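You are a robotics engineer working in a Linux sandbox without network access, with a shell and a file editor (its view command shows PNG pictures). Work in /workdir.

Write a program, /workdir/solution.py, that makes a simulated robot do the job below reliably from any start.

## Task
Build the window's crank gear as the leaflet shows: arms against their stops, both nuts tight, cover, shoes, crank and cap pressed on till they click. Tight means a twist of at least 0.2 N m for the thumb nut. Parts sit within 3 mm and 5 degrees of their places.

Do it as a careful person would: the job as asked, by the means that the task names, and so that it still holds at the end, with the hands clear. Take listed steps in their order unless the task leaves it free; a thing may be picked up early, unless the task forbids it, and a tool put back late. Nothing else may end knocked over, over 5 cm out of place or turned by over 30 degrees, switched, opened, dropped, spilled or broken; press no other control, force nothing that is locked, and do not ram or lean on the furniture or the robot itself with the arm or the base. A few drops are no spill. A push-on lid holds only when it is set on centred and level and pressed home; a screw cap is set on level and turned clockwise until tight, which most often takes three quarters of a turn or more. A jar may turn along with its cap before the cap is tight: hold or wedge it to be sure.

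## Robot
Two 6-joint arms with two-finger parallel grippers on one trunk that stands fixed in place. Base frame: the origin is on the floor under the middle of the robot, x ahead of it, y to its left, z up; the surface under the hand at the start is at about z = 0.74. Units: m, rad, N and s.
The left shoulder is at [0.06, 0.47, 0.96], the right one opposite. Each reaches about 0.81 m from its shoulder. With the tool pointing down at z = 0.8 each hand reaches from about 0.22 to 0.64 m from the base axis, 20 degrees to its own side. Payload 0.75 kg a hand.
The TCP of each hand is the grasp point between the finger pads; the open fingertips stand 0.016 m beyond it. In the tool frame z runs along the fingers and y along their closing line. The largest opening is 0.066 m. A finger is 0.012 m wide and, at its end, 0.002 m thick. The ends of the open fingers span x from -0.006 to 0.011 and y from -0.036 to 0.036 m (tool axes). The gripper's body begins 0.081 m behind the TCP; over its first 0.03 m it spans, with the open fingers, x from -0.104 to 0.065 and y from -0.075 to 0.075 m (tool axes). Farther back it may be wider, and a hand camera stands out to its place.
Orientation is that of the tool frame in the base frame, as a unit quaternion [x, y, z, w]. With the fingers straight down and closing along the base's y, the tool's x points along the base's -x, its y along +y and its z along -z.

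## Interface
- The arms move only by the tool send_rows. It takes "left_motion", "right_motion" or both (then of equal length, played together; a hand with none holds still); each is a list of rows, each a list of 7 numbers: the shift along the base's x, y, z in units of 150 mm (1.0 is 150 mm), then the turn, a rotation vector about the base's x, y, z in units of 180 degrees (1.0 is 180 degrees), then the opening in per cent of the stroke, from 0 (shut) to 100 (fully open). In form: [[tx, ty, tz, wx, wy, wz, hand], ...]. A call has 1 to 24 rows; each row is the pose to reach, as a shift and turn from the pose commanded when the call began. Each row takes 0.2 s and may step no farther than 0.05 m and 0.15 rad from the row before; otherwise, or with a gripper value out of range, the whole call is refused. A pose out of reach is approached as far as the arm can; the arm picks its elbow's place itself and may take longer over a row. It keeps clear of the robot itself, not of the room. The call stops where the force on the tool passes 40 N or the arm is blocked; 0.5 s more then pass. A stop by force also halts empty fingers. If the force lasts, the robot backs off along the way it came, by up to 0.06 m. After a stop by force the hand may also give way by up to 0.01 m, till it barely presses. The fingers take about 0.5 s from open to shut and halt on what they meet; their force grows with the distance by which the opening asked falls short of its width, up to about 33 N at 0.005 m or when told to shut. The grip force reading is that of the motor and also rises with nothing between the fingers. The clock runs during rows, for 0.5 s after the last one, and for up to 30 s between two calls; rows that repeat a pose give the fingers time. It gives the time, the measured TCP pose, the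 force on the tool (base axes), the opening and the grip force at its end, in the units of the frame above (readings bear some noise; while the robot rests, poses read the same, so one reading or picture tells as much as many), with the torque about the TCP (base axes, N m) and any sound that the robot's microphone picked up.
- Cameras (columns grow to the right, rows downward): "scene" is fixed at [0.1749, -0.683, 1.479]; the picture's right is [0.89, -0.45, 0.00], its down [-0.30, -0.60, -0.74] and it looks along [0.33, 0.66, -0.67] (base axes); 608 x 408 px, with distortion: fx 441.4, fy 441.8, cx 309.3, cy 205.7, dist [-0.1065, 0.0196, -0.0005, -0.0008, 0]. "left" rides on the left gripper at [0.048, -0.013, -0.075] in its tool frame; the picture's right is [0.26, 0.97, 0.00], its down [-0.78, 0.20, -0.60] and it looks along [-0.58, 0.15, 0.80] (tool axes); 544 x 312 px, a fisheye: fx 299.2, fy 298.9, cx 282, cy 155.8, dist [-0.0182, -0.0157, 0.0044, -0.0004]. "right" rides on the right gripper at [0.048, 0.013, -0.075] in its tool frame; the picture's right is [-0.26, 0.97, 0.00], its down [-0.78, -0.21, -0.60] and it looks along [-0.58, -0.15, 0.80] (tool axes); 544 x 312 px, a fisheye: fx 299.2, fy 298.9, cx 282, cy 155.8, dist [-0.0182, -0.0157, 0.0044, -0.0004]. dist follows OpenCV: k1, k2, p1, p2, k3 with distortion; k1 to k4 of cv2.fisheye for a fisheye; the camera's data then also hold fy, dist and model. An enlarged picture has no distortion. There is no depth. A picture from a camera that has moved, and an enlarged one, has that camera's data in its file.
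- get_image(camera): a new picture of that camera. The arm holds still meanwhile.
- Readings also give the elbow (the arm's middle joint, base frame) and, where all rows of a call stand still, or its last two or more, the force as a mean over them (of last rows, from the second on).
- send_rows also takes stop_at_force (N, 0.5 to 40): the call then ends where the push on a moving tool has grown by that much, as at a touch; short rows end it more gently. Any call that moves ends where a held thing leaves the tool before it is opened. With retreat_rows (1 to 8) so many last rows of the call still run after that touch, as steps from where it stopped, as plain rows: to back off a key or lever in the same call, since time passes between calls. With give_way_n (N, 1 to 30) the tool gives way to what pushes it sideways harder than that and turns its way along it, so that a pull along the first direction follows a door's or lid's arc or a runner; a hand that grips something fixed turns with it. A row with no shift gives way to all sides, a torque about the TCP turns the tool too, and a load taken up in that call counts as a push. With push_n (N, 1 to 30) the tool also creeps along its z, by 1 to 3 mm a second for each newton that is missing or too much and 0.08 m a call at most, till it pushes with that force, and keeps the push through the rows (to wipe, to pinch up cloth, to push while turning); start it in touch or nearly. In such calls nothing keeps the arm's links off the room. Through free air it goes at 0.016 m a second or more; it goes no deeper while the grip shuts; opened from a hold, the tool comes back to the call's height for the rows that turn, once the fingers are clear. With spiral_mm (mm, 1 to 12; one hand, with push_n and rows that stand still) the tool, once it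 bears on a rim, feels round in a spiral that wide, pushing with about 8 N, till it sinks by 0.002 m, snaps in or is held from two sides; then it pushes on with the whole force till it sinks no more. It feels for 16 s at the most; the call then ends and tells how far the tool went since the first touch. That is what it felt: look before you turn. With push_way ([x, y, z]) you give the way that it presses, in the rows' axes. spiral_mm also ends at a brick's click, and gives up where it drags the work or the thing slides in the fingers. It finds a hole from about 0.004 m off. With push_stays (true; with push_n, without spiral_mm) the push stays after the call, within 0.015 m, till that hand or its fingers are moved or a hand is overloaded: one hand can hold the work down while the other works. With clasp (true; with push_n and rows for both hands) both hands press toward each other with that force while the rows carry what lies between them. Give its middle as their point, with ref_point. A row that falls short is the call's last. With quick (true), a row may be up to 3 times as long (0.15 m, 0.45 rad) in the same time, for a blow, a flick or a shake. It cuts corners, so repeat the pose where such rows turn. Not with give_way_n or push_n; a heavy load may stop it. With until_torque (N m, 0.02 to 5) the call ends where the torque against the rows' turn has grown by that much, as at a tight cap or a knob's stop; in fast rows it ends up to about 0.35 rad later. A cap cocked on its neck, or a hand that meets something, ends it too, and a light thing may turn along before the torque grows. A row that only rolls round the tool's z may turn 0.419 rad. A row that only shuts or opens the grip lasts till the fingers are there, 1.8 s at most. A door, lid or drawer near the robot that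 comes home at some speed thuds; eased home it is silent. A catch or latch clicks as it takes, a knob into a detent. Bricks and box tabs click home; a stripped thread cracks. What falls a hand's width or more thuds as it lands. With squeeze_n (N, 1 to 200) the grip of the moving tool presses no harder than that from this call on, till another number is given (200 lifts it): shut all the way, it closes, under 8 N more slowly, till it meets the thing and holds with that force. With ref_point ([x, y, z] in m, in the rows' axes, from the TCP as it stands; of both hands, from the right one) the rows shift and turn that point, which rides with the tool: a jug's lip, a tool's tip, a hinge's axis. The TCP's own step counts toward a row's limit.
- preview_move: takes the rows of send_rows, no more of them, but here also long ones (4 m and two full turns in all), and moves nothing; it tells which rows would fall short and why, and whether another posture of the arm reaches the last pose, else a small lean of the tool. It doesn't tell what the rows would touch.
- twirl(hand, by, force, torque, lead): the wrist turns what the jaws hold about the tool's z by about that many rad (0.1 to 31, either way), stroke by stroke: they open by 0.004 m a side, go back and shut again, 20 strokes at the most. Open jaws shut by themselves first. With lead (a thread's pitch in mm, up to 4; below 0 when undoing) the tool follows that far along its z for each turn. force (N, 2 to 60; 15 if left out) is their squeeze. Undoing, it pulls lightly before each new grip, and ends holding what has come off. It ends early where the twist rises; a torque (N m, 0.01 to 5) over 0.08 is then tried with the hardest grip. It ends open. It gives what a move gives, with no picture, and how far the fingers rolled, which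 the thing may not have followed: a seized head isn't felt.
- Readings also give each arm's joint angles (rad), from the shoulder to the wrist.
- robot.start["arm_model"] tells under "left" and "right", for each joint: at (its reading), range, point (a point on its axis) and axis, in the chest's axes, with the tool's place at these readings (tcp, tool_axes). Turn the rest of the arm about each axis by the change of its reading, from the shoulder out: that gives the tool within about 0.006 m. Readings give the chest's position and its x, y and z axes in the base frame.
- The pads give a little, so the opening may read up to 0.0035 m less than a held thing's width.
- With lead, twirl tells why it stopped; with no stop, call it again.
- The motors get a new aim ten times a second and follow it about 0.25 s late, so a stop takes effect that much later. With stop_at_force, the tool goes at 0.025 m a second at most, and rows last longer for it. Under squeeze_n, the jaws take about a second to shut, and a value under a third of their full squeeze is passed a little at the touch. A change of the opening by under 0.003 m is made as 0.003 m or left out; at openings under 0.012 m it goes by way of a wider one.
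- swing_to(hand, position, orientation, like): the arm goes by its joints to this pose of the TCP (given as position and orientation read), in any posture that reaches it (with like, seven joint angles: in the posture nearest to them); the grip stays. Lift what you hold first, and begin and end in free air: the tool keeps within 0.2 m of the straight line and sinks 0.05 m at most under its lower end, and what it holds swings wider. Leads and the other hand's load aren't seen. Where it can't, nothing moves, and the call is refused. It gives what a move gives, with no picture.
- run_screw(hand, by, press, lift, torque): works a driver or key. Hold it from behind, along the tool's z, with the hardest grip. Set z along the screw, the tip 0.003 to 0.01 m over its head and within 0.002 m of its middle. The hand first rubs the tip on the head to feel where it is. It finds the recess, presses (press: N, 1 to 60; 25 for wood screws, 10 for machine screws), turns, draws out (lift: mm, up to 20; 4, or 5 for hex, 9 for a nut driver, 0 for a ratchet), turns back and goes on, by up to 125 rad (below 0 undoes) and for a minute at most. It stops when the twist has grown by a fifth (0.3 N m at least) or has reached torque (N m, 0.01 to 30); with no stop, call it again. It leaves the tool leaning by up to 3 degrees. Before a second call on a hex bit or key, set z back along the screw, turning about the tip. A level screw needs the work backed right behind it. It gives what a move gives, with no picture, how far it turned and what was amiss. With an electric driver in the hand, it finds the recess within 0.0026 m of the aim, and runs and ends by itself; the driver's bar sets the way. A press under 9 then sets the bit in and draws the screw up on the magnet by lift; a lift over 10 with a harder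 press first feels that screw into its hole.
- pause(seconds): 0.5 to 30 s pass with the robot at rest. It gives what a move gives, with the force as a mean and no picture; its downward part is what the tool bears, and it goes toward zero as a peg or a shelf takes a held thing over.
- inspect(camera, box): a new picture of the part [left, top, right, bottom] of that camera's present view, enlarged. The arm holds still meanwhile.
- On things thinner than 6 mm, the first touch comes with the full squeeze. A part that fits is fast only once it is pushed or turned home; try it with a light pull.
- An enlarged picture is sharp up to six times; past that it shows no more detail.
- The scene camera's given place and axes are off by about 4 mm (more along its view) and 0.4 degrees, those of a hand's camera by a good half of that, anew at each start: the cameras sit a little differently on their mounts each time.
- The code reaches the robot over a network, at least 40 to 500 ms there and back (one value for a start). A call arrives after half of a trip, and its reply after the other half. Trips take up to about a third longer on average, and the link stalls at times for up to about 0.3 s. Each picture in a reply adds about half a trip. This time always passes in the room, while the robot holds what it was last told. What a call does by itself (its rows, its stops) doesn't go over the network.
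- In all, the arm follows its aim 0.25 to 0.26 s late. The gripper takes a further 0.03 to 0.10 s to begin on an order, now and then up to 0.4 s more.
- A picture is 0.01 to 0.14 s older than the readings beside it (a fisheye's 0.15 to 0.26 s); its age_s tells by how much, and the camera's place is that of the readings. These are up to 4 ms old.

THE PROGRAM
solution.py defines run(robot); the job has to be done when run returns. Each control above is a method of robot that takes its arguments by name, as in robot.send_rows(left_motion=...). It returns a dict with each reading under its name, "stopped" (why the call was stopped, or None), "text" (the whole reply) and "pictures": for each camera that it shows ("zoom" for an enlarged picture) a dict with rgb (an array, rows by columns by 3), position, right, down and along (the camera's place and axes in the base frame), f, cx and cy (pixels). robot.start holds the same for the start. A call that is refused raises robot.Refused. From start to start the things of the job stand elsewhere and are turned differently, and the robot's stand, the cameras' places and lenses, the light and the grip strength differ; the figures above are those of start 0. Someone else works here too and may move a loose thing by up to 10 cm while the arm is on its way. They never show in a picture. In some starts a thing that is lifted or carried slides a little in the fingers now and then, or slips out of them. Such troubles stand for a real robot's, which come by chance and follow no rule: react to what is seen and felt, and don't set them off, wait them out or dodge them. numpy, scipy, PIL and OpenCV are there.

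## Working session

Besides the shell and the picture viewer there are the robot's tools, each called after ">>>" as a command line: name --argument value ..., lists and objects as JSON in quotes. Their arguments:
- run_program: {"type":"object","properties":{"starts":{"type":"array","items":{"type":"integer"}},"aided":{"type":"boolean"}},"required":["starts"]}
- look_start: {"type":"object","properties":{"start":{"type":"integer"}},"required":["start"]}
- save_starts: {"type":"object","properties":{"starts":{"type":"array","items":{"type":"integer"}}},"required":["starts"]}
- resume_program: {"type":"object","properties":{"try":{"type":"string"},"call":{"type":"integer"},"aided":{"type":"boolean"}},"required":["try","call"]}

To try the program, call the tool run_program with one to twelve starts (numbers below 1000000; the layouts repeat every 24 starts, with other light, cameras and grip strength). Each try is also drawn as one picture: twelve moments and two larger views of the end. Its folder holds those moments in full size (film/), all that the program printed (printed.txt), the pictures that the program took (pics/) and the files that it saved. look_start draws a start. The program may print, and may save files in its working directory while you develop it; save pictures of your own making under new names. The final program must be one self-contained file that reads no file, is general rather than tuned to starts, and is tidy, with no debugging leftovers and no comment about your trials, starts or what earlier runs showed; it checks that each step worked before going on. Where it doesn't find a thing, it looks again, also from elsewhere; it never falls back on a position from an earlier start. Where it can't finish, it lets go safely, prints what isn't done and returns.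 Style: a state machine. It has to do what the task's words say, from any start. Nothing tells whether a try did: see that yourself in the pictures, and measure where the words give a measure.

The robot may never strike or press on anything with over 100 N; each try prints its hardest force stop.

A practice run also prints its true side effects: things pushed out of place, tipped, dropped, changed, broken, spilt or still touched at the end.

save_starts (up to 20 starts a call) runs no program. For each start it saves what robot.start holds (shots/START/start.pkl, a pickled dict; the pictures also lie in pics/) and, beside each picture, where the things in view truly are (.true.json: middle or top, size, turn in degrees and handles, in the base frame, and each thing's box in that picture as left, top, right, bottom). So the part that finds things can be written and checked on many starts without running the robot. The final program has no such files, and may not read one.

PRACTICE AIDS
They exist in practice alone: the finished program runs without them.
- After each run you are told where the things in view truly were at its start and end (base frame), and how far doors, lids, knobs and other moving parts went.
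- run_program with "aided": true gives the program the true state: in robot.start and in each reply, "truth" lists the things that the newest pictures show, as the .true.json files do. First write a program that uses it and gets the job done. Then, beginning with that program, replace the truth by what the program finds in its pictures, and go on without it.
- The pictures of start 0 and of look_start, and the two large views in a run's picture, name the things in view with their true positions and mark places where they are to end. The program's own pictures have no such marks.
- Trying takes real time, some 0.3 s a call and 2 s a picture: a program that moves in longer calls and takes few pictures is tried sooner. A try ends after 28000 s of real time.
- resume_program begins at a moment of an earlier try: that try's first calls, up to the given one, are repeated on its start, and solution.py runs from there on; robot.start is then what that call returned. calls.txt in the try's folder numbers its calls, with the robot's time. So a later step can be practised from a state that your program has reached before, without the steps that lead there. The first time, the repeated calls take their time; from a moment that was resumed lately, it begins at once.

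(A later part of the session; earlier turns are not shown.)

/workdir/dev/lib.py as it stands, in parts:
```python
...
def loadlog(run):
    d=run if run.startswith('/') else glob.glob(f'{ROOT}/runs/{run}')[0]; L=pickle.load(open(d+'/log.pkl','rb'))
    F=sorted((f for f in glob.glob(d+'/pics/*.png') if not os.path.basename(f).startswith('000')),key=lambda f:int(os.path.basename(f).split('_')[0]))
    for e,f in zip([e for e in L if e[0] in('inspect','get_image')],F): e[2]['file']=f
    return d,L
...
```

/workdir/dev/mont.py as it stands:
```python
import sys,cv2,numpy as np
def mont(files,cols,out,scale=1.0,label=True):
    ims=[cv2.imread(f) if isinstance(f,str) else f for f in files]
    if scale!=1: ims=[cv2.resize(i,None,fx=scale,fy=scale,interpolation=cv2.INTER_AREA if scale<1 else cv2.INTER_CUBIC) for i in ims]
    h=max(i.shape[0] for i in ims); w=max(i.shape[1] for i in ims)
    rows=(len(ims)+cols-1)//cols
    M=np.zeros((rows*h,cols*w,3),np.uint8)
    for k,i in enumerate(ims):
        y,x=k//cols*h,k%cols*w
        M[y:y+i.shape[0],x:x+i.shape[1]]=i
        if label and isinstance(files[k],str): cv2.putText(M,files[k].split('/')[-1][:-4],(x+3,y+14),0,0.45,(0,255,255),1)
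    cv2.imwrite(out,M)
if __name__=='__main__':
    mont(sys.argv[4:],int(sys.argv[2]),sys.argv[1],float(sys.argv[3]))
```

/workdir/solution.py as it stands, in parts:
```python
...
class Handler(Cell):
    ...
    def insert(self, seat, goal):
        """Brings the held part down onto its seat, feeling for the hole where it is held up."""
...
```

```bash
cd /workdir && python dev/brief.py '020*' | cut -c1-250; cat dev/see.py; cat dev/lib.py
```

```text
## 020_start0
 <18 survey n=17>
29 74s bearing l1.6 L30 .pv5.4  S[7 -2 -4 -43 -113 3] chk0.71[0.4 1.7 15.8 0.0]
69 148s bushing r1.4 L24 .pv-0.0  chk0.72[0.8 3.2 -6.6 0.0]
108 213s bushing l2.8 L30 .pv21.3 ppv-0.3  chk0.61[1.2 -19.6 -19.3 0.0]
160 303s hed arm r1.4 L24  <162 SETBACK the toothed arm is not under the hand> <178 survey n=17>
180 329s hed arm r1.5 L24 .pv0.3  chk0.64[-0.3 8.5 -9.8 -12.7]
215 385s hed arm r0.8l3.6 L0. .v-0.9 
244 440s hed arm l3.6 L30 .pv0.9  chk0.55[-0.5 -5.4 -22.2 22.2]
281 508s er ring r1.3 L24 .pv-0.1  chk0.71[0.9 -0.4 16.9 0.0]
315 566s er ring l2.2 L35 ..pv0.1  chk0.71[0.8 -3.1 6.7 -0.0]
351 621s spindle l2.9 L45 .....pv-0.1  chk0.79[0.5 3.4 11.9 0.0]
403 710s p plate r0.8 L30 ..pv0.3  chk0.70[-0.1 0.0 24.6 -1.0]
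445 782s umb nut r0.4 L17 . <458 event stopped in row 5 (right hand): the held thing> <459 SETBACK the right arm was stopped on its way> <478 survey n=17>
481 829s umb nut r0.9 L17 .pv8.1 T <619 event stopped in row 4 (right hand): the held thing>TTTTTTT <853 event stopped in row 3 (right hand): the force on t> <857 event stopped in row 4 (right hand): the force on t> <859 event stopped in row 8 (right
925 1695s umb nut l0.8 L24 .pv-3.1 T <1277 SETBACK the thumb nut does not get tight> <1293 survey n=16> <1293 SETBACK no thumb nut is to be seen>
## 020_start2
 <15 survey n=17>
23 65s bearing r1.3 L24 .pv4.0  chk0.75[0.4 -3.2 8.7 0.0]
54 115s bushing r1.3 L24 ..pv-0.9  chk0.59[0.6 5.9 1.2 0.0]
106 206s bushing l3.2 L40 ..pv0.2  chk0.60[0.5 -10.8 -19.9 0.0]
149 283s hed arm r1.4 L24 .pv0.3  chk0.67[-0.4 10.6 7.2 -25.4]
184 339s hed arm r0.6l4.1 L0. . <195 event stopped in row 7 (right hand): the held thing> <197 SETBACK the toothed arm slipped out of the fingers> <214 survey n=17>
216 383s hed arm r0.6l4.1 L0. .v0.1 
245 438s hed arm l4.1 L35  <249 SETBACK the toothed arm is not under the hand> <263 survey n=17>
266 469s hed arm l4.3 L35 .pv2.4  chk0.47[-0.1 4.6 -19.7 19.2]
303 539s er ring r1.5 L24 .pv-0.1  chk0.72[1.1 -6.7 9.1 -0.0]
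334 586s er ring r9.9 L30 .pv-0.5  chk0.74[0.9 -4.7 5.6 0.0]
368 646s spindle l0.9 L30 .pv-0.3  chk0.61[-0.1 15.6 7.4 -12.2]
400 699s p plate r1.2 L35 .pv-0.2  chk0.73[0.2 -1.2 25.7 -2.4]
437 758s umb nut r0.3 L10 .pv8.3 TTTT <663 event stopped in row 1 (right hand): the held thing>T <715 event stopped in row 19 (right hand): the held thin>T chk0.77[-0.2 1.9 -15.7 -0.0]
793 1457s umb nut l0.5 L24 .pv7.8 TTTTT chk0.74[-0.2 -18.3 9.4 -0.0]
1029 1989s collar l1.6 L30 .pv4.4  chk0.78[0.3 -11.8 -14.9 -0.0]
1071 2063s shoe r0.4 L17 .pv-0.0  <1100 event ['heard: snap']> chk0.72[1.1 0.4 5.6 0.0]
1106 2117s shoe r9.3l0.6 L30 .v1.2 
1134 2171s shoe l0.6 L24 .pv6.7  <1160 event ['heard: snap']> chk0.63[1.2 0.7 4.9 -0.0]
1169 2231s cover r1.9 L24 .... <1198 SETBACK the cover is not under the hand> <1212 survey n=17>
1215 2303s cover r1.9 L24 .pv0.7  <1247 event ['heard: snap']> chk0.89[0.8 -1.3 3.0 17.2]
1255 2373s crank l5.0l2.2 L37 .v2.7 
1279 2415s crank l2.1 L30 .pv3.0  <1310 event ['heard: snap']> chk0.42[3.3 33.8 39.3 -90.4]
1316 2479s cap r1.8 L35 
1320 2493s cap r1.9 L35 .pppv3.0  S[-0 0 -0 81 -156 -0] <1359 event ['heard: snap']> chk0.66[2.4 51.9 4.5 0.0]
## 020_start6
 <15 survey n=17>
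26 67s bearing r0.4 L30 .pv4.3  chk0.68[1.0 -6.8 8.1 0.0]
66 133s bushing l2.0 L24 .pppv-0.2  chk0.64[0.7 1.2 -6.3 0.0]
116 208s bushing l1.5 L17 .pv-0.0  chk0.61[0.8 -11.4 -15.6 0.0]
154 268s hed arm r1.0 L24 ..pv-0.6  chk0.51[0.4 5.4 -5.0 -5.0]
194 327s hed arm r1.5l0.5 L17  <198 SETBACK the toothed arm is not under the hand> <212 survey n=17>
214 353s hed arm r0.8l0.5 L0. ...v-1.6 
253 421s hed arm l0.5 L24 .pv0.8  chk0.61[-0.1 1.5 5.8 14.3]
290 483s er ring r1.5 L24 .pv-0.9  chk0.67[0.8 1.4 3.5 -0.0]
322 528s er ring r18.4 L40 ..pv-0.5  chk0.68[0.5 1.6 3.4 0.0]
360 591s spindle l0.2 L17 .pv0.0  chk0.59[1.0 -3.4 10.1 0.7]
390 631s p plate l1.1r1.0 L0. .
415 671s p plate r1.1 L35 .pv-1.6  chk0.66[-0.0 1.9 27.1 -3.6]
452 727s umb nut r0.4 L17 .pv6.5  <584 event stopped in row 21 (right hand): the held thin>T <647 event stopped in row 4 (right hand): the held thing>T chk0.71[-0.2 10.8 -19.4 0.0]
704 1247s umb nut l0.4 L17 .pv8.0 T <825 event stopped in row 16 (left hand): the held thing>T chk0.69[0.1 0.7 -6.6 0.0]
851 1598s collar l0.5 L17 .pv5.2 ppp S[-2 1 0 74 78 1]p S[-2 1 1 135 155 -4]ppp S[-2 2 1 134 206 -2]pp <964 SETBACK the collar does not go in> <981 survey n=16> <981 SETBACK no collar is to be seen> <992 survey n=16> <992 SETBACK no collar is to be s
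## 020_start8
 <20 survey n=17>
31 67s bearing r3.1 L40 ...ppv2.5  S[1 0 0 -283 259 -8] chk0.67[0.1 -0.4 1.9 0.0]
90 164s bushing l1.7 L30 ..ppv0.6  chk0.71[0.2 4.1 1.5 0.0]
137 229s bushing l1.6 L17 .pv0.2  chk0.61[1.2 -7.4 -11.4 0.0]
175 287s hed arm r5.8 L35 .pv2.8 pv-0.5  chk0.55[0.4 7.6 28.9 -21.1]
216 348s hed arm r0.3l0.6 L0. .v-0.5 
244 398s hed arm l0.5 L24 .pv0.8  chk0.67[0.1 0.8 2.5 23.8]
282 457s er ring r3.0 L40 .pv-1.4  chk0.67[0.6 1.2 1.6 0.0]
314 501s er ring r0.0l1.2 L10 .v-1.4 
342 547s er ring l1.2 L24 .pv0.5  chk0.72[0.7 0.8 9.3 -0.0]
373 588s spindle l0.1 L17 .pv-0.5  chk0.79[0.9 7.1 7.3 -8.6]
403 627s p plate l4.2 L24 .pv-1.1  chk0.73[-0.3 -2.0 -6.0 1.8]
439 676s umb nut l0.9 L30 .pv8.3 TTTTTTTTTTTT <997 event ['left hand out of reach, approached as far a> <999 event ['left hand out of reach, approached as far a>TT <1078 event ['left hand out of reach, approached as far a>TTTTTT <1292 event ['left ha
1584 2503s umb nut r1.1 L35 
1589 2517s umb nut l1.1 L30 
1594 2531s umb nut r1.1 L35 
1599 2545s umb nut l1.1 L30 
1604 2560s umb nut r1.1 L35 
1609 2574s umb nut l1.1 L30 
1614 2588s umb nut r1.1 L35 
1619 2602s umb nut l1.1 L30 
1624 2616s umb nut r1.1 L35 
1629 2630s umb nut l1.1 L30 
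1634 2645s umb nut r1.1 L35 
1639 2659s umb nut l1.1 L30 
1644 2673s umb nut r1.1 L35 
1649 2687s umb nut l1.1 L30 
1654 2701s umb nut r1.1 L35 
1659 2716s umb nut l1.1 L30 
1664 2730s umb nut r1.1 L35 
1669 2744s umb nut l1.1 L30 
1674 2758s umb nut r1.1 L35 
1679 2772s umb nut l1.1 L30 
1684 2786s umb nut r1.0 L35 
1689 2800s umb nut l1.1 L30 
1694 2815s umb nut r1.1 L35 
1699 2829s umb nut l1.1 L30 
1704 2843s umb nut r1.1 L35 
1709 2857s umb nut l1.1 L30 
1714 2871s umb nut r1.1 L35 
1719 2885s umb nut l1.1 L30 
1724 2900s umb nut r1.1 L35 
1729 2914s umb nut l1.1 L30 
1734 2928s umb nut r1.1 L35 
1739 2942s umb nut l1.1 L30 
1744 2956s umb nut r1.1 L35 
1749 2971s umb nut l1.1 L30 
1754 2985s umb nut r1.1 L35 
1759 2999s umb nut l1.1 L30 
1764 3013s umb nut r1.1 L35 
1769 3028s umb nut l1.1 L30 
1774 3042s umb nut r1.1 L35 
1779 3056s umb nut r1.1 L35 .pppppppppp <1866 SETBACK the thumb nut does not go in> <1888 survey n=15> <1888 SETBACK no thumb nut is to be seen> <1904 survey n=15> <1904 SETBACK no thumb nut is to be seen>
"""see.py RUN call[:tag] ...  -> /tmp/m.png ; options s=scale w=width h=height raw=1 c=cols"""
from lib import *
KN={k.name:k for k in KINDS+[JIG]}
def picfiles(d,L):
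    return {e[3]:e for e in L if e[0] in('inspect','get_image') and 'file' in e[2]}
def noteview(d,L,n,P=None):
    P=P or picfiles(d,L); v=logview(d,P[n['call']]); v.pose=n['cam']; v.q=n['q']
    e=P[n['call']]; side=e[1]['camera']
    w=[x[2][side+'_gripper_width'] for x in L if x[0] in('send_rows','swing_to','pause','start') and x[3]<=n['call']][-1] if side!='scene' else 0
    v.blockers=[(finger_shape(w),T) for T in n['blockers']]; v.width=w; return v
if __name__=='__main__':
    o=dict(a.split('=') for a in sys.argv[2:] if '=' in a); d,L=loadlog(sys.argv[1]); P=picfiles(d,L); ims=[]
    s=float(o.get('s',3)); w=int(o.get('w',400)); h=int(o.get('h',330)); c=int(o.get('c',3))
    for a in [a for a in sys.argv[2:] if '=' not in a]:
        call,_,tag=a.partition(':'); N=[e for e in L if e[0]=='note' and e[1].get('call')==int(call) and e[2].startswith(tag)]
        n=N[0][1]; v=noteview(d,L,n,P); items=[(KN[k].shape,T) for k,T in n['items']]
        mid=carry(items[0][1],items[0][0].middle if 'o' not in o else np.zeros(3)) if items else None
        for it in ([[],items] if o.get('raw')=='2' else [[]] if o.get('raw') else [items]):
            im=draw(v,it,s,(mid,w,h) if w else None); cv2.putText(im,f'{call} {N[0][2]}',(3,14),0,.5,(0,255,255),1); ims.append(im)
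    while len(ims)%c: ims.append(ims[0]*0)
    cv2.imwrite('/tmp/m.png',np.vstack([np.hstack(ims[i:i+c]) for i in range(0,len(ims),c)]))
import glob,json,pickle,os,sys,time
ROOT='/workdir'
def source(skip=()): return ''.join(open(f).read() for f in sorted(glob.glob(ROOT+'/src/*.py')) if os.path.basename(f)[0] not in skip)
for _f in sorted(glob.glob(ROOT+'/src/*.py')): exec(compile(open(_f).read(),_f,'exec'))
from mont import mont
def loadview(png):
    d=json.load(open(png[:-4]+'.json')); d['rgb']=cv2.imread(png)[...,::-1]; return View(d)
def draw(view,items,scale=2,crop=None,gamma=0.8):
    im=cv2.resize((255*(view.rgb[...,::-1]/255.)**gamma).astype(np.uint8),None,fx=scale,fy=scale,interpolation=cv2.INTER_CUBIC)
    cols=[(0,0,255),(0,255,0),(255,0,255),(0,255,255),(255,255,0)]
    for k,(s,T) in enumerate(items):
        P,_=view.outline(s,T,[b for b in items if b[1] is not T],3000)
        for u in view.project(carry(T,P)): cv2.circle(im,tuple(int(round(x)) for x in ((u+.5)*scale-.5)*4),2,cols[k%5],-1,shift=2)
    if crop is not None:
        c=(view.project(crop[0])*scale).astype(int); w,h=crop[1:]; im=cv2.getRectSubPix(im,(w,h),(float(c[0]),float(c[1])))
    return im
np.set_printoptions(precision=2,suppress=True,linewidth=170)
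def loadlog(run):
    d=run if run.startswith('/') else glob.glob(f'{ROOT}/runs/{run}')[0]; L=pickle.load(open(d+'/log.pkl','rb'))
    F=sorted((f for f in glob.glob(d+'/pics/*.png') if not os.path.basename(f).startswith('000')),key=lambda f:int(os.path.basename(f).split('_')[0]))
    for e,f in zip([e for e in L if e[0] in('inspect','get_image')],F): e[2]['file']=f
    return d,L
def logview(d,e):
    p=dict(list(e[2]['pictures'].values())[0]); p['rgb']=cv2.imread(e[2]['file'])[...,::-1]; return View(p)
```

```bash
cd /workdir && awk '$1>=1185' runs/020_start2/notes.txt | cut -c1-210 | grep -v '@' | head -150
```

```text
1188 2263s take score=0.59 twist=[-1.0 1.2 0.5 2.3 6.5 0.9] swell=-11.4m
1188 2263s landed miss=[4.2 -3.2 8.9]
1193 2272s take score=0.47 twist=[-1.4 1.9 -0.4 13.6 5.7 -6.0] swell=-14.5m
1193 2272s landed miss=[3.4 -3.2 9.8]
1198 2281s take score=0.44 twist=[-3.3 3.0 0.4 -1.8 5.9 6.4] swell=-15.0m
1198 2281s SETBACK text=the cover is not under the hand
1212 2290s survey n=17
1215 2303s spot score=0.76 twist=[0.1 -2.0 0.4 -1.5 -1.2 -0.2] misfit=0.40 flip=False
1215 2303s ===== kind=cover moves=[('right', 1.9)] lean=24.00
1217 2307s take score=0.97 twist=[-0.7 1.8 -0.3 -2.7 -0.3 -0.3] swell=-0.6m
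1219 2309s take score=0.96 twist=[-0.8 1.9 -0.2 -1.9 0.5 -0.1] swell=-1.9m
1224 2317s take score=0.95 twist=[-0.8 2.0 -0.5 -1.9 2.0 0.4] swell=0.6m
1224 2317s landed miss=[0.7 0.5 -0.2]
1225 2319s closed width=[58.1] want=59.0m moved=[-0.8 -0.6 -0.2 -1.5 -4.0 2.4]
1227 2321s study score=0.92 twist=[-0.2 -0.3 0.1 1.7 -3.7 3.1] lscore=0.92 width=[58.1]
1229 2325s sight 
1229 2325s study score=0.88 twist=[-0.3 -0.4 0.1 1.7 -3.4 3.9] lscore=0.88 width=[58.1]
1231 2327s sight 
1231 2327s study score=0.90 twist=[-0.3 -0.3 0.1 1.5 -3.7 3.5] lscore=0.90 width=[58.1]
1233 2330s sight 
1233 2330s study score=0.85 twist=[-0.3 -0.3 0.1 1.0 -3.5 3.7] lscore=0.85 width=[58.1]
1233 2330s guide score=0 twist=[0.0 0.0 0.0 0.0 0.0 0.0] count=0 aside=[0.0 0.0 86.0]
1238 2339s peck spot=[0.0 0.0] was=[-1.1 0.9 -2.5] now=[-0.3 2.1 -5.8] force=[8.2 6.2 0.0]
1238 2339s down planned=15.5m off=[-0.3 2.1 12.2 -3.7 4.8 4.6] force=[8.2 6.2 0.0]
1239 2341s down planned=12.0m off=[0.0 1.8 11.9 -2.6 2.7 4.6] force=[-7.7 -7.3 0.8]
1240 2342s down planned=8.5m off=[0.4 1.2 10.7 -1.6 0.9 3.4] force=[-5.2 -2.8 0.8]
1241 2344s down planned=5.0m off=[0.8 0.6 7.7 0.4 0.6 0.2] force=[0.1 0.7 1.5]
1242 2346s down planned=1.5m off=[1.3 0.5 4.3 1.8 -0.7 1.8] force=[2.8 2.4 2.2]
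1243 2347s down planned=-2.0m off=[0.1 0.4 1.0 -0.6 0.1 0.4] force=[-3.0 -3.3 3.2]
1244 2349s down planned=-5.5m off=[0.6 -0.0 0.7 2.3 -1.7 0.1] force=[4.2 0.9 6.5]
1245 2349s sight 
1245 2349s study score=0.88 twist=[-0.3 -0.4 0.1 -3.8 -1.0 3.3] lscore=0.89 width=[58.1]
1246 2352s press want=8 off=[-0.3 -1.2 0.8 -28.6 -14.9 12.5] force=[-6.2 -2.2 9.8]
1247 2354s event text=['heard: snap']
1247 2354s press want=12 off=[0.3 -1.0 -0.2 -38.5 -29.0 19.4] force=[11.8 11.1 12.9] text=['heard: snap']
1251 2359s sight score=0.88 twist=[0.3 -0.3 -0.3 -2.7 -0.1 -0.6] count=198
1251 2359s check score=0.89 twist=[0.2 0.4 0.8 -1.3 3.0 17.2]
1255 2373s spot score=0.70 twist=[0.4 -1.2 0.1 -1.2 -1.1 -5.4] misfit=0.16 flip=False
1255 2373s ===== kind=crank moves=[('left', 5.0), ('left', 2.2)] lean=37.50
1257 2378s take score=0.73 twist=[-0.6 0.8 0.1 -1.7 -0.4 -1.2] swell=0.5m
1259 2380s take score=0.66 twist=[-1.6 0.1 1.0 -3.3 0.2 -1.8] swell=-8.2m
1264 2388s take score=0.64 twist=[-2.1 -0.1 1.3 -4.1 0.1 -2.0] swell=-11.4m
1264 2388s landed miss=[-1.1 0.8 0.0]
1265 2390s closed width=[14.1] want=17.0m moved=[0.6 0.4 -0.5 2.3 -2.4 -5.5]
1267 2392s study score=0.53 twist=[0.4 -0.6 -0.1 2.5 10.7 -9.6] lscore=0.58 width=[14.1]
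1269 2398s study score=0.62 twist=[-1.2 0.2 0.0 -20.0 -11.9 -13.5] lscore=0.63 width=[14.1]
1273 2405s down planned=2.0m off=[-0.4 0.3 2.6 -2.0 -0.4 0.0] force=[5.1 -6.4 5.2]
1274 2407s down planned=-1.5m off=[-0.0 0.2 2.7 3.5 3.8 -1.7] force=[-8.0 10.8 8.6]
1279 2415s spot score=0.63 twist=[0.9 0.2 0.3 -0.3 -0.1 1.2] misfit=0.43 flip=False
1279 2415s ===== kind=crank moves=[('left', 2.1)] lean=30.00
1281 2419s take score=0.60 twist=[-0.9 0.3 0.0 -2.4 0.9 1.8] swell=-0.2m
1283 2422s take score=0.63 twist=[-0.6 0.9 0.8 0.9 1.9 1.2] swell=-7.0m
1288 2429s take score=0.65 twist=[-0.4 1.3 1.2 1.5 4.0 0.6] swell=-12.1m
1288 2429s landed miss=[0.1 0.4 -0.1]
1289 2431s closed width=[22.8] want=24.0m moved=[-1.2 0.8 -0.8 3.4 1.9 -2.0]
1291 2433s study score=0.70 twist=[-0.2 -0.2 -0.7 1.3 1.4 -3.0] lscore=0.70 width=[22.8]
1293 2438s sight score=0.73 twist=[0.1 -0.1 0.3 0.4 -1.6 -1.3] count=211
1293 2438s study score=0.61 twist=[0.1 -0.1 -0.8 3.3 -0.0 -4.7] lscore=0.60 width=[22.8]
1295 2440s sight score=0.68 twist=[-0.0 0.1 0.1 0.3 -0.1 0.4] count=289
1295 2440s study score=0.69 twist=[0.0 -0.2 -1.0 -4.9 8.5 -2.5] lscore=0.69 width=[22.8]
1295 2440s guide score=0.62 twist=[-0.2 -0.3 -0.1 11.3 15.8 0.0] count=113 aside=[1.0 -1.1 11.9]
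1300 2449s peck spot=[0.0 0.0] was=[-0.7 -1.1 0.2] now=[-0.6 -0.6 -2.2] force=[-1.2 -0.4 2.5]
1300 2449s down planned=9.5m off=[0.9 -0.6 9.8 -2.6 1.8 -0.3] force=[-1.2 -0.4 2.5]
1301 2451s down planned=6.0m off=[-0.4 -0.2 5.2 -0.7 2.2 -1.8] force=[3.3 -4.5 0.7]
1302 2452s down planned=2.5m off=[0.2 0.6 3.0 -5.1 -4.5 -0.8] force=[-0.9 -1.0 3.4]
1303 2454s down planned=-1.0m off=[1.0 0.6 3.0 -7.0 -8.7 -1.9] force=[-3.5 4.6 5.9]
1304 2454s sight score=0.69 twist=[0.1 -0.1 0.1 -0.2 -0.5 -0.0] count=351
1304 2454s study score=0.66 twist=[0.1 -0.1 -0.8 13.5 13.1 -1.7] lscore=0.66 width=[22.8]
1305 2457s press want=8 off=[1.1 0.4 2.8 4.8 -1.2 0.1] force=[4.3 -4.1 11.5]
1306 2460s press want=12 off=[0.1 1.7 2.7 2.9 5.8 0.8] force=[4.8 -6.5 15.2]
1307 2462s press want=16 off=[-1.2 2.5 2.5 2.4 7.8 3.4] force=[2.5 -5.8 17.5]
1308 2464s press want=20 off=[-3.6 3.3 1.6 10.4 8.6 -4.6] force=[5.7 -8.3 19.1]
1309 2466s press want=24 off=[-7.4 7.2 -6.0 22.9 19.3 -4.0] force=[8.4 -8.6 19.5]
1310 2469s event text=['heard: snap']
1310 2469s press want=28 off=[-8.6 8.6 -6.9 9.2 15.3 4.6] force=[19.5 -22.0 26.0] text=['heard: snap']
1314 2475s sight score=0.68 twist=[-0.1 0.2 -0.1 0.6 0.5 0.1] count=351
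1314 2475s check score=0.42 twist=[0.0 -1.0 3.3 33.8 39.3 -90.4]
1316 2479s spot score=0.64 twist=[0.5 -2.2 0.2 -0.7 -0.6 0.0] misfit=0.37 flip=False
1316 2479s ===== kind=cap moves=[('right', 1.8)] lean=35.00
1320 2493s spot score=0.72 twist=[-1.3 2.1 0.2 1.1 0.4 -0.0] misfit=0.55 flip=False
1320 2493s ===== kind=cap moves=[('right', 1.9)] lean=35.00
1322 2496s take score=0.56 twist=[-0.1 1.1 0.1 0.4 0.3 -0.0] swell=-5.6m
1324 2498s take score=0.65 twist=[0.2 1.3 -0.5 -0.3 0.2 -0.0] swell=4.9m
1329 2506s take score=0.67 twist=[-0.5 0.4 0.4 -1.1 1.8 -0.0] swell=-6.5m
1329 2506s landed miss=[1.2 -0.2 -1.8]
1330 2508s closed width=[20.5] want=22.2m moved=[-1.1 -0.7 -0.4 -2.6 0.1 -2.0]
1332 2510s study score=0.75 twist=[-0.1 0.2 0.1 18.3 -14.3 -0.0] lscore=0.77 width=[20.5]
1334 2513s sight score=0.76 twist=[0.2 0.5 -0.1 1.9 0.1 -0.5] count=148
1334 2513s study score=0.68 twist=[-0.1 0.2 -0.1 4.3 -7.5 0.0] lscore=0.68 width=[20.5]
1336 2516s sight score=0.81 twist=[-0.0 0.0 -0.2 -0.1 0.5 -0.3] count=97
1336 2516s study score=0.67 twist=[-0.1 0.2 -0.0 7.0 -9.7 -0.0] lscore=0.67 width=[20.5]
1336 2516s guide score=0.64 twist=[0.5 -0.1 0.7 28.7 43.8 194.3] count=623 aside=[3.8 -1.8 7.4]
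1341 2525s peck spot=[0.0 0.0] was=[1.1 -0.7 2.9] now=[1.8 -0.5 2.9] force=[0.3 0.0 4.4]
1343 2527s sight score=0.84 twist=[0.1 -0.3 0.3 0.4 -1.3 0.1] count=92
1343 2527s study score=0.64 twist=[0.0 0.1 0.2 -1.2 -28.7 0.0] lscore=0.64 width=[20.5]
1343 2527s guide score=0.39 twist=[0.2 0.1 0.5 24.0 53.1 -14.6] count=321 aside=[4.0 -1.6 7.2]
1348 2537s peck spot=[0.0 0.0] was=[1.1 0.7 2.5] now=[1.8 0.1 2.3] force=[4.1 4.0 6.1]
1350 2539s sight score=0.86 twist=[-0.2 0.0 -0.0 0.8 -0.3 0.1] count=84
1350 2539s study score=0.69 twist=[-0.0 0.2 0.1 4.6 -19.8 -0.0] lscore=0.69 width=[20.5]
1350 2539s guide score=0.39 twist=[0.2 0.1 0.4 19.9 54.4 -12.4] count=315 aside=[4.1 -1.4 7.1]
1355 2549s peck spot=[0.0 0.0] was=[-0.4 -0.5 2.7] now=[-0.1 -0.5 -2.0] force=[0.4 1.1 2.6]
1356 2551s peck spot=[0.0 0.0] was=[-0.1 -0.5 -2.0] now=[1.2 -1.0 -3.1] force=[-7.7 -7.3 1.9]
1356 2551s down planned=2.3m off=[1.2 -1.0 3.7 -0.8 -1.1 -3.3] force=[-7.7 -7.3 1.9]
1357 2553s down planned=-1.2m off=[3.1 0.1 3.0 10.7 -12.3 -0.9] force=[-1.6 -1.0 6.9]
1358 2553s sight score=0.92 twist=[-0.0 -0.1 -0.1 -0.8 -0.9 0.8] count=42
1358 2553s study score=0.51 twist=[-1.0 0.2 -0.1 -9.5 -20.7 0.0] lscore=0.63 SLID=[-0.2 0.2 -0.3 81.3 -156.4 -0.9] width=[20.5]
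1359 2556s event text=['heard: snap']
1359 2556s press want=8 off=[0.3 0.0 1.8 -11.1 6.4 -1.8] force=[-5.0 -4.1 11.1] text=['heard: snap']
1363 2561s sight score=0.84 twist=[-0.1 0.3 0.0 -0.7 0.7 -1.2] count=186
1363 2561s check score=0.66 twist=[1.2 -2.5 2.4 51.9 4.5 0.0]
```

```bash
cd /workdir && ls runs/020_start2 runs/020_start2/film; cat runs/020_start2/printed.txt | tail -30; head -c 600 runs/020_start2/calls.txt; ls runs | tail -30; du -sh runs; df -h . | tail -1
```

```text
runs/020_start2:
calls.txt
film
film.png
log.pkl
notes.txt
pics
printed.txt
solution.py

runs/020_start2/film:
00_0s.png
01_83s.png
02_152s.png
03_239s.png
04_372s.png
05_576s.png
06_894s.png
07_1101s.png
08_1356s.png
09_1670s.png
10_2170s.png
11_2569s.png
the toothed arm slipped out of the fingers
the toothed arm is not under the hand
the cover is not under the hand
1 0.8 s swing_to
2 5.8 s send_rows
3 6.8 s swing_to
4 12.2 s send_rows
5 12.4 s inspect
6 12.8 s inspect
7 13.3 s inspect
8 13.7 s inspect
9 14.0 s inspect
10 14.4 s inspect
11 14.8 s inspect
12 15.2 s inspect
13 15.6 s inspect
14 16.0 s inspect
15 16.3 s inspect
16 52.1 s send_rows
17 52.4 s get_image
18 55.4 s send_rows
19 55.6 s get_image
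20 60.0 s send_rows
21 60.2 s get_image
22 65.4 s send_rows
23 65.6 s get_image
24 69.9 s send_rows
25 70.1 s get_image
26 72.3 s send_rows
27 72.5 s get_image
28 74.3 s send_rows
29 76.4 s send_rows
30 78.0 s send_rows
31 79.5 s send_rows
32 79.8 s get_im010_start10
010_start11
010_start2
010_start3
010_start4
010_start5
010_start6
010_start7
010_start8
010_start9
011_start0
011_start4
012_start0
012_start4
013_start7
014_start4
015_start0
015_start4
016_start0
016_start4
017_start4
018_start0
018_start4
019_start0
019_start2
019_start8
020_start0
020_start2
020_start6
020_start8
1.1G	runs
/dev/vda        252G  2.5G   79G   4% /
```

```bash
cd /workdir && awk '$1>=1165 && $1<=1190' runs/020_start2/notes.txt | cut -c1-210; awk '$1>=240 && $1<=250' runs/020_start2/notes.txt | cut -c1-210;  awk '$1>=158 && $1<=163' runs/020_start0/notes.txt | cut -c1-210; awk '$1>=192 && $1<=199' runs/020_start6/notes.txt | cut -c1-210
```

```text
1169 2231s spot score=0.76 twist=[0.2 -1.9 0.7 -1.4 -1.0 0.4] misfit=0.33 flip=False
1169 2231s ===== kind=cover moves=[('right', 1.9)] lean=24.00
1171 2235s take score=0.96 twist=[-0.8 1.4 -0.5 -3.4 -0.5 -0.1] swell=-0.6m
1173 2237s take score=0.94 twist=[-0.8 1.2 0.3 -1.9 -0.2 -0.3] swell=-8.2m
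1178 2245s take score=0.83 twist=[-1.0 1.4 0.2 -0.0 6.4 -0.0] swell=-8.2m
1178 2245s landed miss=[3.9 -3.8 9.7]
1183 2254s take score=0.68 twist=[-1.0 1.3 0.3 1.7 6.5 0.5] swell=-9.8m
1183 2254s landed miss=[4.7 -3.4 9.3]
1188 2263s take score=0.59 twist=[-1.0 1.2 0.5 2.3 6.5 0.9] swell=-11.4m
1188 2263s landed miss=[4.2 -3.2 8.9]
240 @choose
245 438s spot score=0.64 twist=[-0.4 -1.2 0.5 0.8 -0.3 -1.9] misfit=0.84 flip=False
245 438s ===== kind=toothed arm moves=[('left', 4.1)] lean=35.00
247 441s take score=0.65 twist=[0.9 -1.3 -1.0 2.0 -2.2 1.6] swell=-1.5m
249 443s take score=0.35 twist=[0.9 -1.5 -1.2 2.1 -1.8 -0.5] swell=-0.6m
249 443s SETBACK text=the toothed arm is not under the hand
160 303s spot score=0.72 twist=[0.5 1.6 0.6 0.9 -1.7 0.8] misfit=0.49 flip=False
160 303s ===== kind=toothed arm moves=[('right', 1.4)] lean=24.00
162 308s take score=60.8m twist=[-2.9 -2.3 -1.3 -1.0 -0.3 28.5] swell=-0.5m
162 308s SETBACK text=the toothed arm is not under the hand
194 327s sight score=0.70 twist=[-0.2 -0.1 -0.2 -0.1 -0.1 2.0] count=500
194 327s check score=0.51 twist=[-1.0 -0.1 0.4 5.4 -5.0 -5.0]
194 @choose
194 327s ===== kind=toothed arm moves=[('right', 1.5), ('left', 0.5)] lean=17.00
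196 332s take score=0.85 twist=[-2.2 -3.9 1.2 1.4 0.4 0.0] swell=1.9m
198 334s take score=0.31 twist=[-3.1 -1.0 3.4 2.2 0.2 -11.6] swell=2.8m
198 334s SETBACK text=the toothed arm is not under the hand
```

```bash
cd /workdir/dev && python see.py 020_start2 1173:take 1178:take 1224:take 247:take 249:take 245:spot s=1 w=0 c=2 && cp /tmp/m.png /tmp/m1.png && python see.py 020_start0 160:spot 162:take s=1 w=0 c=2 && cp /tmp/m.png /tmp/m2.png && python see.py 020_start6 196:take 198:take s=1 w=0 c=2 && python -c "
import cv2,numpy as np
cv2.imwrite('/tmp/m.png',np.vstack([cv2.imread('/tmp/m1.png'),cv2.imread('/tmp/m2.png'),cv2.imread('/tmp/m.png')]))"
```

```text
(no output)
```

View /tmp/m.png

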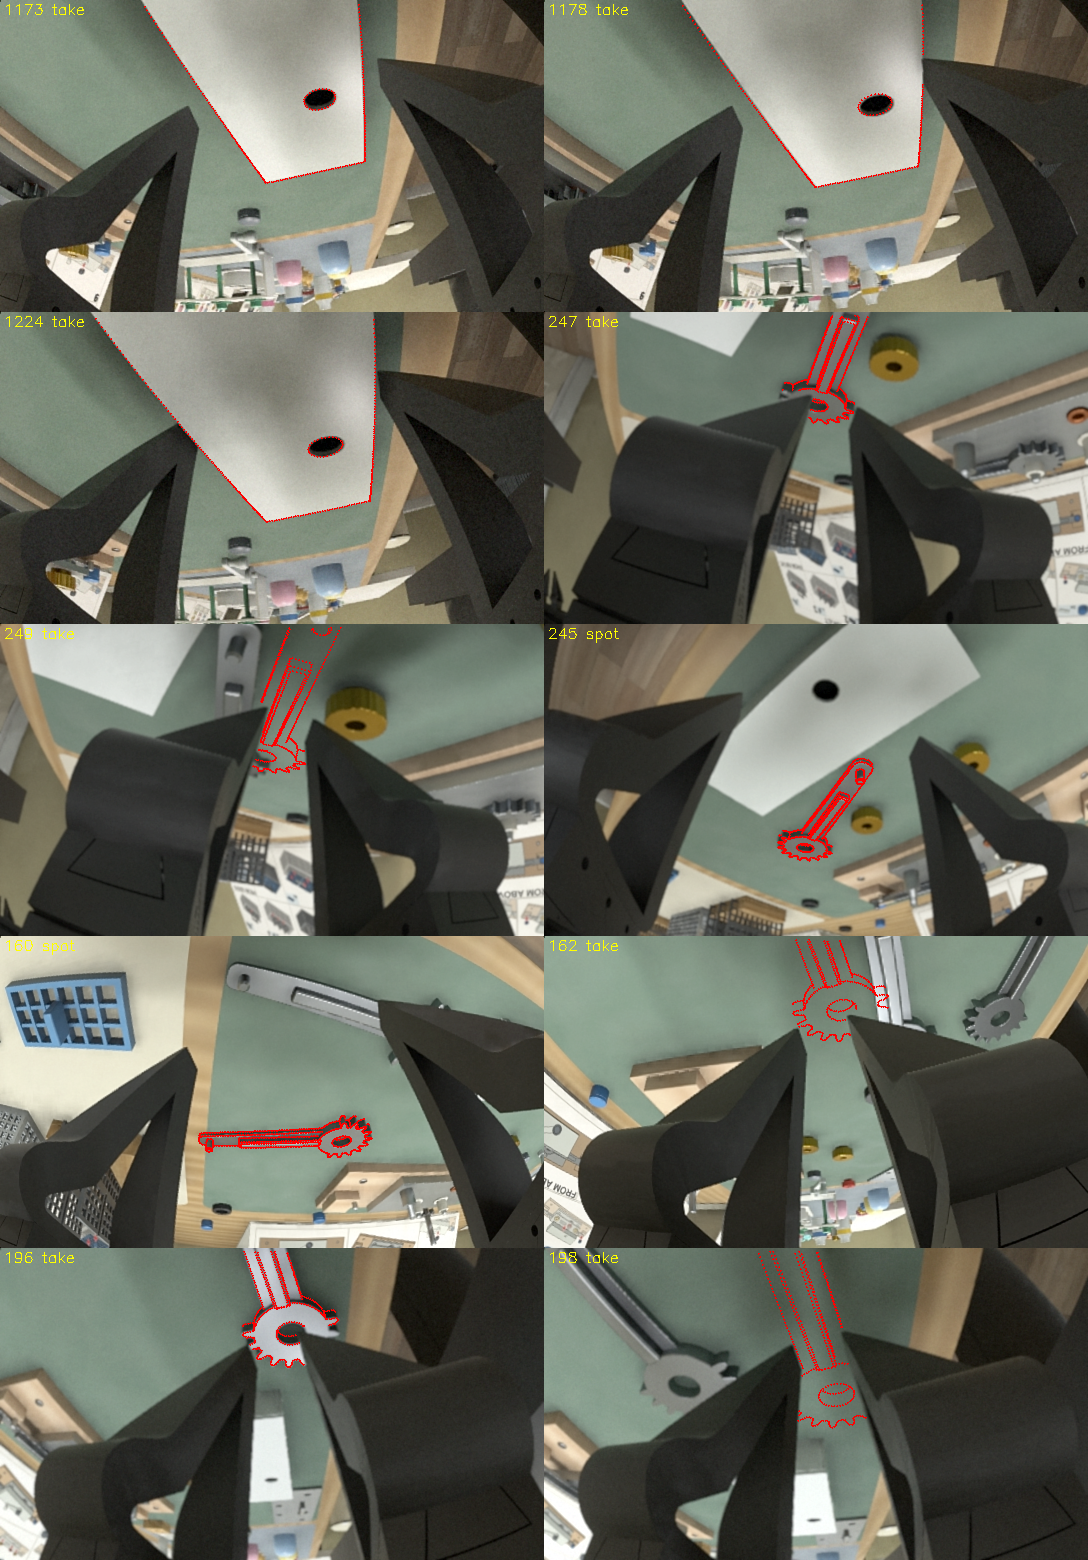

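```bash
cd /workdir && for d in runs/01[89]_* runs/020_*; do echo $d $(ls $d/pics/*.png | wc -l) $(tail -1 $d/calls.txt) $(stat -c '%y' $d/solution.py | cut -c12-19) $(stat -c '%y' $d/notes.txt | cut -c12-19) $(stat -c '%y' $d/log.pkl | cut -c12-19) $(stat -c '%y' $d/film.png | cut -c12-19) $(ls -tr --time-style=+%T -l $d/pics/*.png | awk '{print $6}' | sed -n '5p;$p'); done; grep -c . runs/020_start2/notes.txt; sed -n 1,60p runs/020_start2/calls.txt | tr '\n' ';'
```

```text
runs/018_start0 76 170 268.1 s inspect 00:08:40 00:15:39 00:15:39 00:00:00 00:00:00 00:00:00
runs/018_start4 123 351 502.8 s inspect 00:08:39 00:22:33 00:22:33 00:00:00 00:00:00 00:00:00
runs/019_start0 198 1152 2188.2 s send_rows 00:27:03 01:20:10 01:20:10 00:00:00 00:00:00 00:00:00
runs/019_start2 214 1168 2205.6 s send_rows 00:27:03 01:20:46 01:20:46 00:00:00 00:00:00 00:00:00
runs/019_start8 98 330 523.5 s send_rows 00:27:01 00:40:59 00:40:59 00:00:00 00:00:00 00:00:00
runs/020_start0 229 1293 2764.1 s inspect 01:30:50 02:44:32 02:44:32 00:00:00 00:00:00 00:00:00
runs/020_start2 264 1365 2569.0 s send_rows 01:30:50 02:34:16 02:34:22 00:00:00 00:00:00 00:00:00
runs/020_start6 205 992 1791.7 s inspect 01:30:50 02:17:34 02:17:34 00:00:00 00:00:00 00:00:00
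runs/020_start8 262 1904 3206.1 s inspect 01:30:51 02:51:21 02:51:21 00:00:00 00:00:00 00:00:00
924
1 0.8 s swing_to;2 5.8 s send_rows;3 6.8 s swing_to;4 12.2 s send_rows;5 12.4 s inspect;6 12.8 s inspect;7 13.3 s inspect;8 13.7 s inspect;9 14.0 s inspect;10 14.4 s inspect;11 14.8 s inspect;12 15.2 s inspect;13 15.6 s inspect;14 16.0 s inspect;15 16.3 s inspect;16 52.1 s send_rows;17 52.4 s get_image;18 55.4 s send_rows;19 55.6 s get_image;20 60.0 s send_rows;21 60.2 s get_image;22 65.4 s send_rows;23 65.6 s get_image;24 69.9 s send_rows;25 70.1 s get_image;26 72.3 s send_rows;27 72.5 s get_image;28 74.3 s send_rows;29 76.4 s send_rows;30 78.0 s send_rows;31 79.5 s send_rows;32 79.8 s get_image;33 81.3 s send_rows;34 83.3 s send_rows;35 83.5 s get_image;36 88.9 s send_rows;37 89.2 s get_image;38 91.1 s send_rows;39 91.3 s get_image;40 93.2 s send_rows;41 95.3 s send_rows;42 96.9 s send_rows;43 98.4 s send_rows;44 100.2 s send_rows;45 102.1 s send_rows;46 104.3 s send_rows;47 105.8 s send_rows;48 106.1 s get_image;49 108.1 s send_rows;50 109.4 s send_rows;51 111.4 s send_rows;52 111.6 s get_image;53 115.2 s send_rows;54 115.4 s get_image;55 118.6 s send_rows;56 118.9 s get_image;57 121.0 s send_rows;58 121.2 s get_image;59 123.0 s send_rows;60 125.4 s send_rows;
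```

```bash
cd /workdir && for d in runs/010_*; do echo $d $(ls $d/pics/*.png | wc -l) $(tail -1 $d/calls.txt) $(stat -c '%y' $d/solution.py | cut -c12-19) $(stat -c '%y' $d/log.pkl | cut -c12-19); done; python - <<'E'
import sys; sys.path.insert(0,'dev')
from lib import *
d,L=loadlog('020_start2')
calls=[e for e in L if e[0] not in('note','start')]
# time split
import collections
T=collections.Counter(); N=collections.Counter(); prev=0
for e in calls:
    c=e[2].get('clock',prev); dt=c-prev; prev=c
    if e[0]=='send_rows':
        n=len(e[1].get('left_motion') or e[1].get('right_motion')); T['rows']+=.2*n; T['rest_rows']+=dt-.2*n; N['send']+=1; N['rows']+=n
    else: T[e[0]]+=dt; N[e[0]]+=1
print(T,N)
prev=0
for e in calls[264:302]:
    c=e[2].get('clock',prev); n=len(e[1].get('left_motion') or e[1].get('right_motion') or []); print(e[3],e[0][:4],n,round(c-prev-.2*n,1),end=' | '); prev=c
E
```

```text
runs/010_start0 35 89 143.9 s send_rows 21:57:05 22:01:29
runs/010_start1 33 87 127.8 s send_rows 21:57:03 22:01:06
runs/010_start10 33 87 125.3 s send_rows 21:55:41 22:00:09
runs/010_start11 3 1 3.1 s swing_to 21:57:06 21:57:10
runs/010_start2 34 88 143.2 s send_rows 21:54:30 21:59:25
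runs/010_start3 35 89 157.7 s send_rows 21:55:43 22:00:44
runs/010_start4 37 91 133.8 s send_rows 21:55:44 22:00:26
runs/010_start5 30 84 128.0 s send_rows 21:54:31 21:58:58
runs/010_start6 33 87 130.7 s send_rows 21:55:39 22:00:08
runs/010_start7 34 88 155.0 s send_rows 21:57:01 22:01:37
runs/010_start8 38 92 127.2 s send_rows 21:54:31 21:59:06
runs/010_start9 34 88 123.9 s send_rows 21:54:27 21:58:49
Counter({'rows': 1520.999999999988, 'rest_rows': 1032.7000000000107, 'swing_to': 15.299999999999546, 'inspect': 0.0, 'get_image': 0.0}) Counter({'rows': 7605, 'send': 1088, 'get_image': 217, 'inspect': 44, 'swing_to': 16})
265 send 8 467.5 | 266 get_ 0 0.0 | 267 send 10 1.2 | 268 get_ 0 0.0 | 269 send 6 1.3 | 270 get_ 0 0.0 | 271 send 4 1.3 | 272 send 8 0.7 | 273 send 5 0.8 | 274 send 4 0.7 | 275 get_ 0 0.0 | 276 send 2 1.7 | 277 send 7 0.7 | 278 get_ 0 0.0 | 279 send 13 2.3 | 280 get_ 0 0.0 | 281 send 4 1.4 | 282 get_ 0 0.0 | 283 send 4 1.4 | 284 send 10 0.8 | 285 send 5 0.7 | 286 send 4 0.8 | 287 send 5 0.7 | 288 send 8 0.8 | 289 send 10 0.7 | 290 send 4 0.8 | 291 send 4 0.7 | 292 send 4 0.8 | 293 get_ 0 0.0 | 294 send 4 1.5 | 295 send 14 0.7 | 296 send 4 0.8 | 297 send 2 0.7 | 298 send 6 0.7 | 299 get_ 0 0.0 | 300 send 24 2.9 | 301 send 7 0.7 | 302 send 21 0.8 | 
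```

```bash
cd /workdir; python -c "
import cv2
im=cv2.imread('runs/020_start2/film.png'); print(im.shape); h=im.shape[0]; cv2.imwrite('/tmp/m.png',im[int(h*.55):])"; awk '$1>=868 && $1<=915' runs/020_start6/notes.txt | cut -c1-200 | grep -v sight
```

```text
(1000, 1280, 3)
872 1628s peck spot=[0.0 0.0] was=[-0.5 -0.8 -0.4] now=[-0.2 -0.3 -2.4] force=[0.9 0.2 2.6]
872 1628s down planned=42.5m off=[1.0 1.1 42.6 -5.4 0.8 -1.5] force=[0.9 0.2 2.6]
873 1630s down planned=39.0m off=[0.6 0.3 38.9 0.8 -3.0 1.0] force=[1.6 -0.7 2.8]
874 1631s down planned=35.5m off=[0.6 -0.4 35.3 1.1 -4.3 -0.1] force=[0.0 0.9 2.0]
875 1632s down planned=32.0m off=[-0.0 -0.4 30.9 3.6 -1.8 -0.5] force=[-2.5 2.4 1.8]
876 1634s down planned=28.5m off=[0.8 -0.8 30.2 1.3 -4.2 -1.5] force=[0.3 0.4 1.5]
877 1636s down planned=25.0m off=[0.4 -1.0 26.6 0.3 -4.7 -2.4] force=[0.9 -0.3 2.9]
878 1637s down planned=21.5m off=[0.6 -1.1 22.7 -0.0 -4.6 -3.0] force=[1.1 -1.1 3.0]
879 1638s down planned=18.0m off=[-0.1 -1.0 18.2 1.2 -3.2 -3.5] force=[0.8 0.4 1.9]
880 1640s down planned=14.5m off=[0.1 -1.4 15.6 0.6 -3.4 -4.2] force=[-0.5 0.1 2.4]
881 1641s down planned=11.0m off=[0.3 -1.4 11.5 0.5 -3.2 -4.7] force=[0.4 0.1 3.1]
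882 1643s down planned=7.5m off=[0.4 -1.7 8.0 -0.4 -3.6 -5.5] force=[0.9 0.0 2.6]
883 1644s down planned=4.0m off=[0.6 -1.9 5.4 -0.7 -3.7 -6.0] force=[-0.4 0.4 4.3]
884 1646s down planned=0.5m off=[1.9 -2.2 5.2 -5.4 -7.6 -6.5] force=[-0.4 1.2 6.8]
885 1646s study score=0.61 twist=[-0.3 0.4 -0.5 0.2 11.5 -0.0] lscore=0.62 width=[21.9]
885 1646s guide score=0.70 twist=[0.2 0.2 0.1 58.1 1.0 20.1] count=96 aside=[0.3 -4.0 45.0]
890 1654s peck spot=[0.0 0.0] was=[-0.2 0.0 1.7] now=[0.1 0.2 0.2] force=[-4.5 4.9 5.8]
891 1656s peck spot=[0.0 0.0] was=[0.1 0.2 0.2] now=[1.6 1.6 0.0] force=[-10.4 11.2 5.4]
892 1656s study score=0.60 twist=[-0.4 0.5 -0.5 7.1 -0.6 0.0] lscore=0.61 width=[21.9]
892 1656s guide score=0.54 twist=[0.3 -0.1 -0.1 63.3 31.8 20.1] count=109 aside=[2.6 -4.7 44.7]
897 1666s peck spot=[0.0 -0.2] was=[0.2 1.2 0.9] now=[0.2 1.3 0.5] force=[-4.3 5.1 5.0]
898 1668s peck spot=[0.0 -0.2] was=[0.2 1.3 0.5] now=[0.9 1.2 0.4] force=[-10.0 10.0 6.6]
899 1669s peck spot=[0.0 -0.2] was=[0.9 1.2 0.4] now=[1.4 1.6 0.4] force=[-7.3 8.4 8.7]
900 1671s peck spot=[0.0 -0.2] was=[1.4 1.6 0.4] now=[1.5 1.7 0.4] force=[-14.8 15.1 8.1]
901 1671s study score=0.59 twist=[-0.5 0.7 -0.6 1.4 24.6 0.0] lscore=0.62 width=[21.6]
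901 1671s guide score=0.52 twist=[0.7 -0.3 0.2 58.0 58.9 27.6] count=109 aside=[5.0 -4.4 45.0]
906 1680s peck spot=[0.0 -0.2] was=[-0.5 0.1 2.7] now=[-0.4 0.5 0.2] force=[-1.7 1.5 10.7]
907 1682s peck spot=[0.0 -0.2] was=[-0.4 0.5 0.2] now=[-0.2 0.4 0.2] force=[-11.8 11.8 11.2]
908 1683s peck spot=[0.0 -0.2] was=[-0.2 0.4 0.2] now=[-0.0 0.5 0.2] force=[-15.4 17.8 11.9]
909 1685s peck spot=[0.0 -0.2] was=[-0.0 0.5 0.2] now=[0.1 0.5 0.1] force=[-17.8 18.5 12.5]
910 1686s peck spot=[0.0 -0.2] was=[0.1 0.5 0.1] now=[0.4 0.5 -0.2] force=[-18.9 19.1 14.0]
911 1686s study score=0.54 twist=[-0.5 0.7 -0.7 22.3 23.0 0.0] lscore=0.63 SLID=[-2.2 1.7 0.4 74.8 78.7 1.4] width=[21.3]
911 1686s guide score=0.50 twist=[0.8 -0.2 -0.0 66.3 60.8 -35.5] count=106 aside=[5.0 -5.0 44.7]
```

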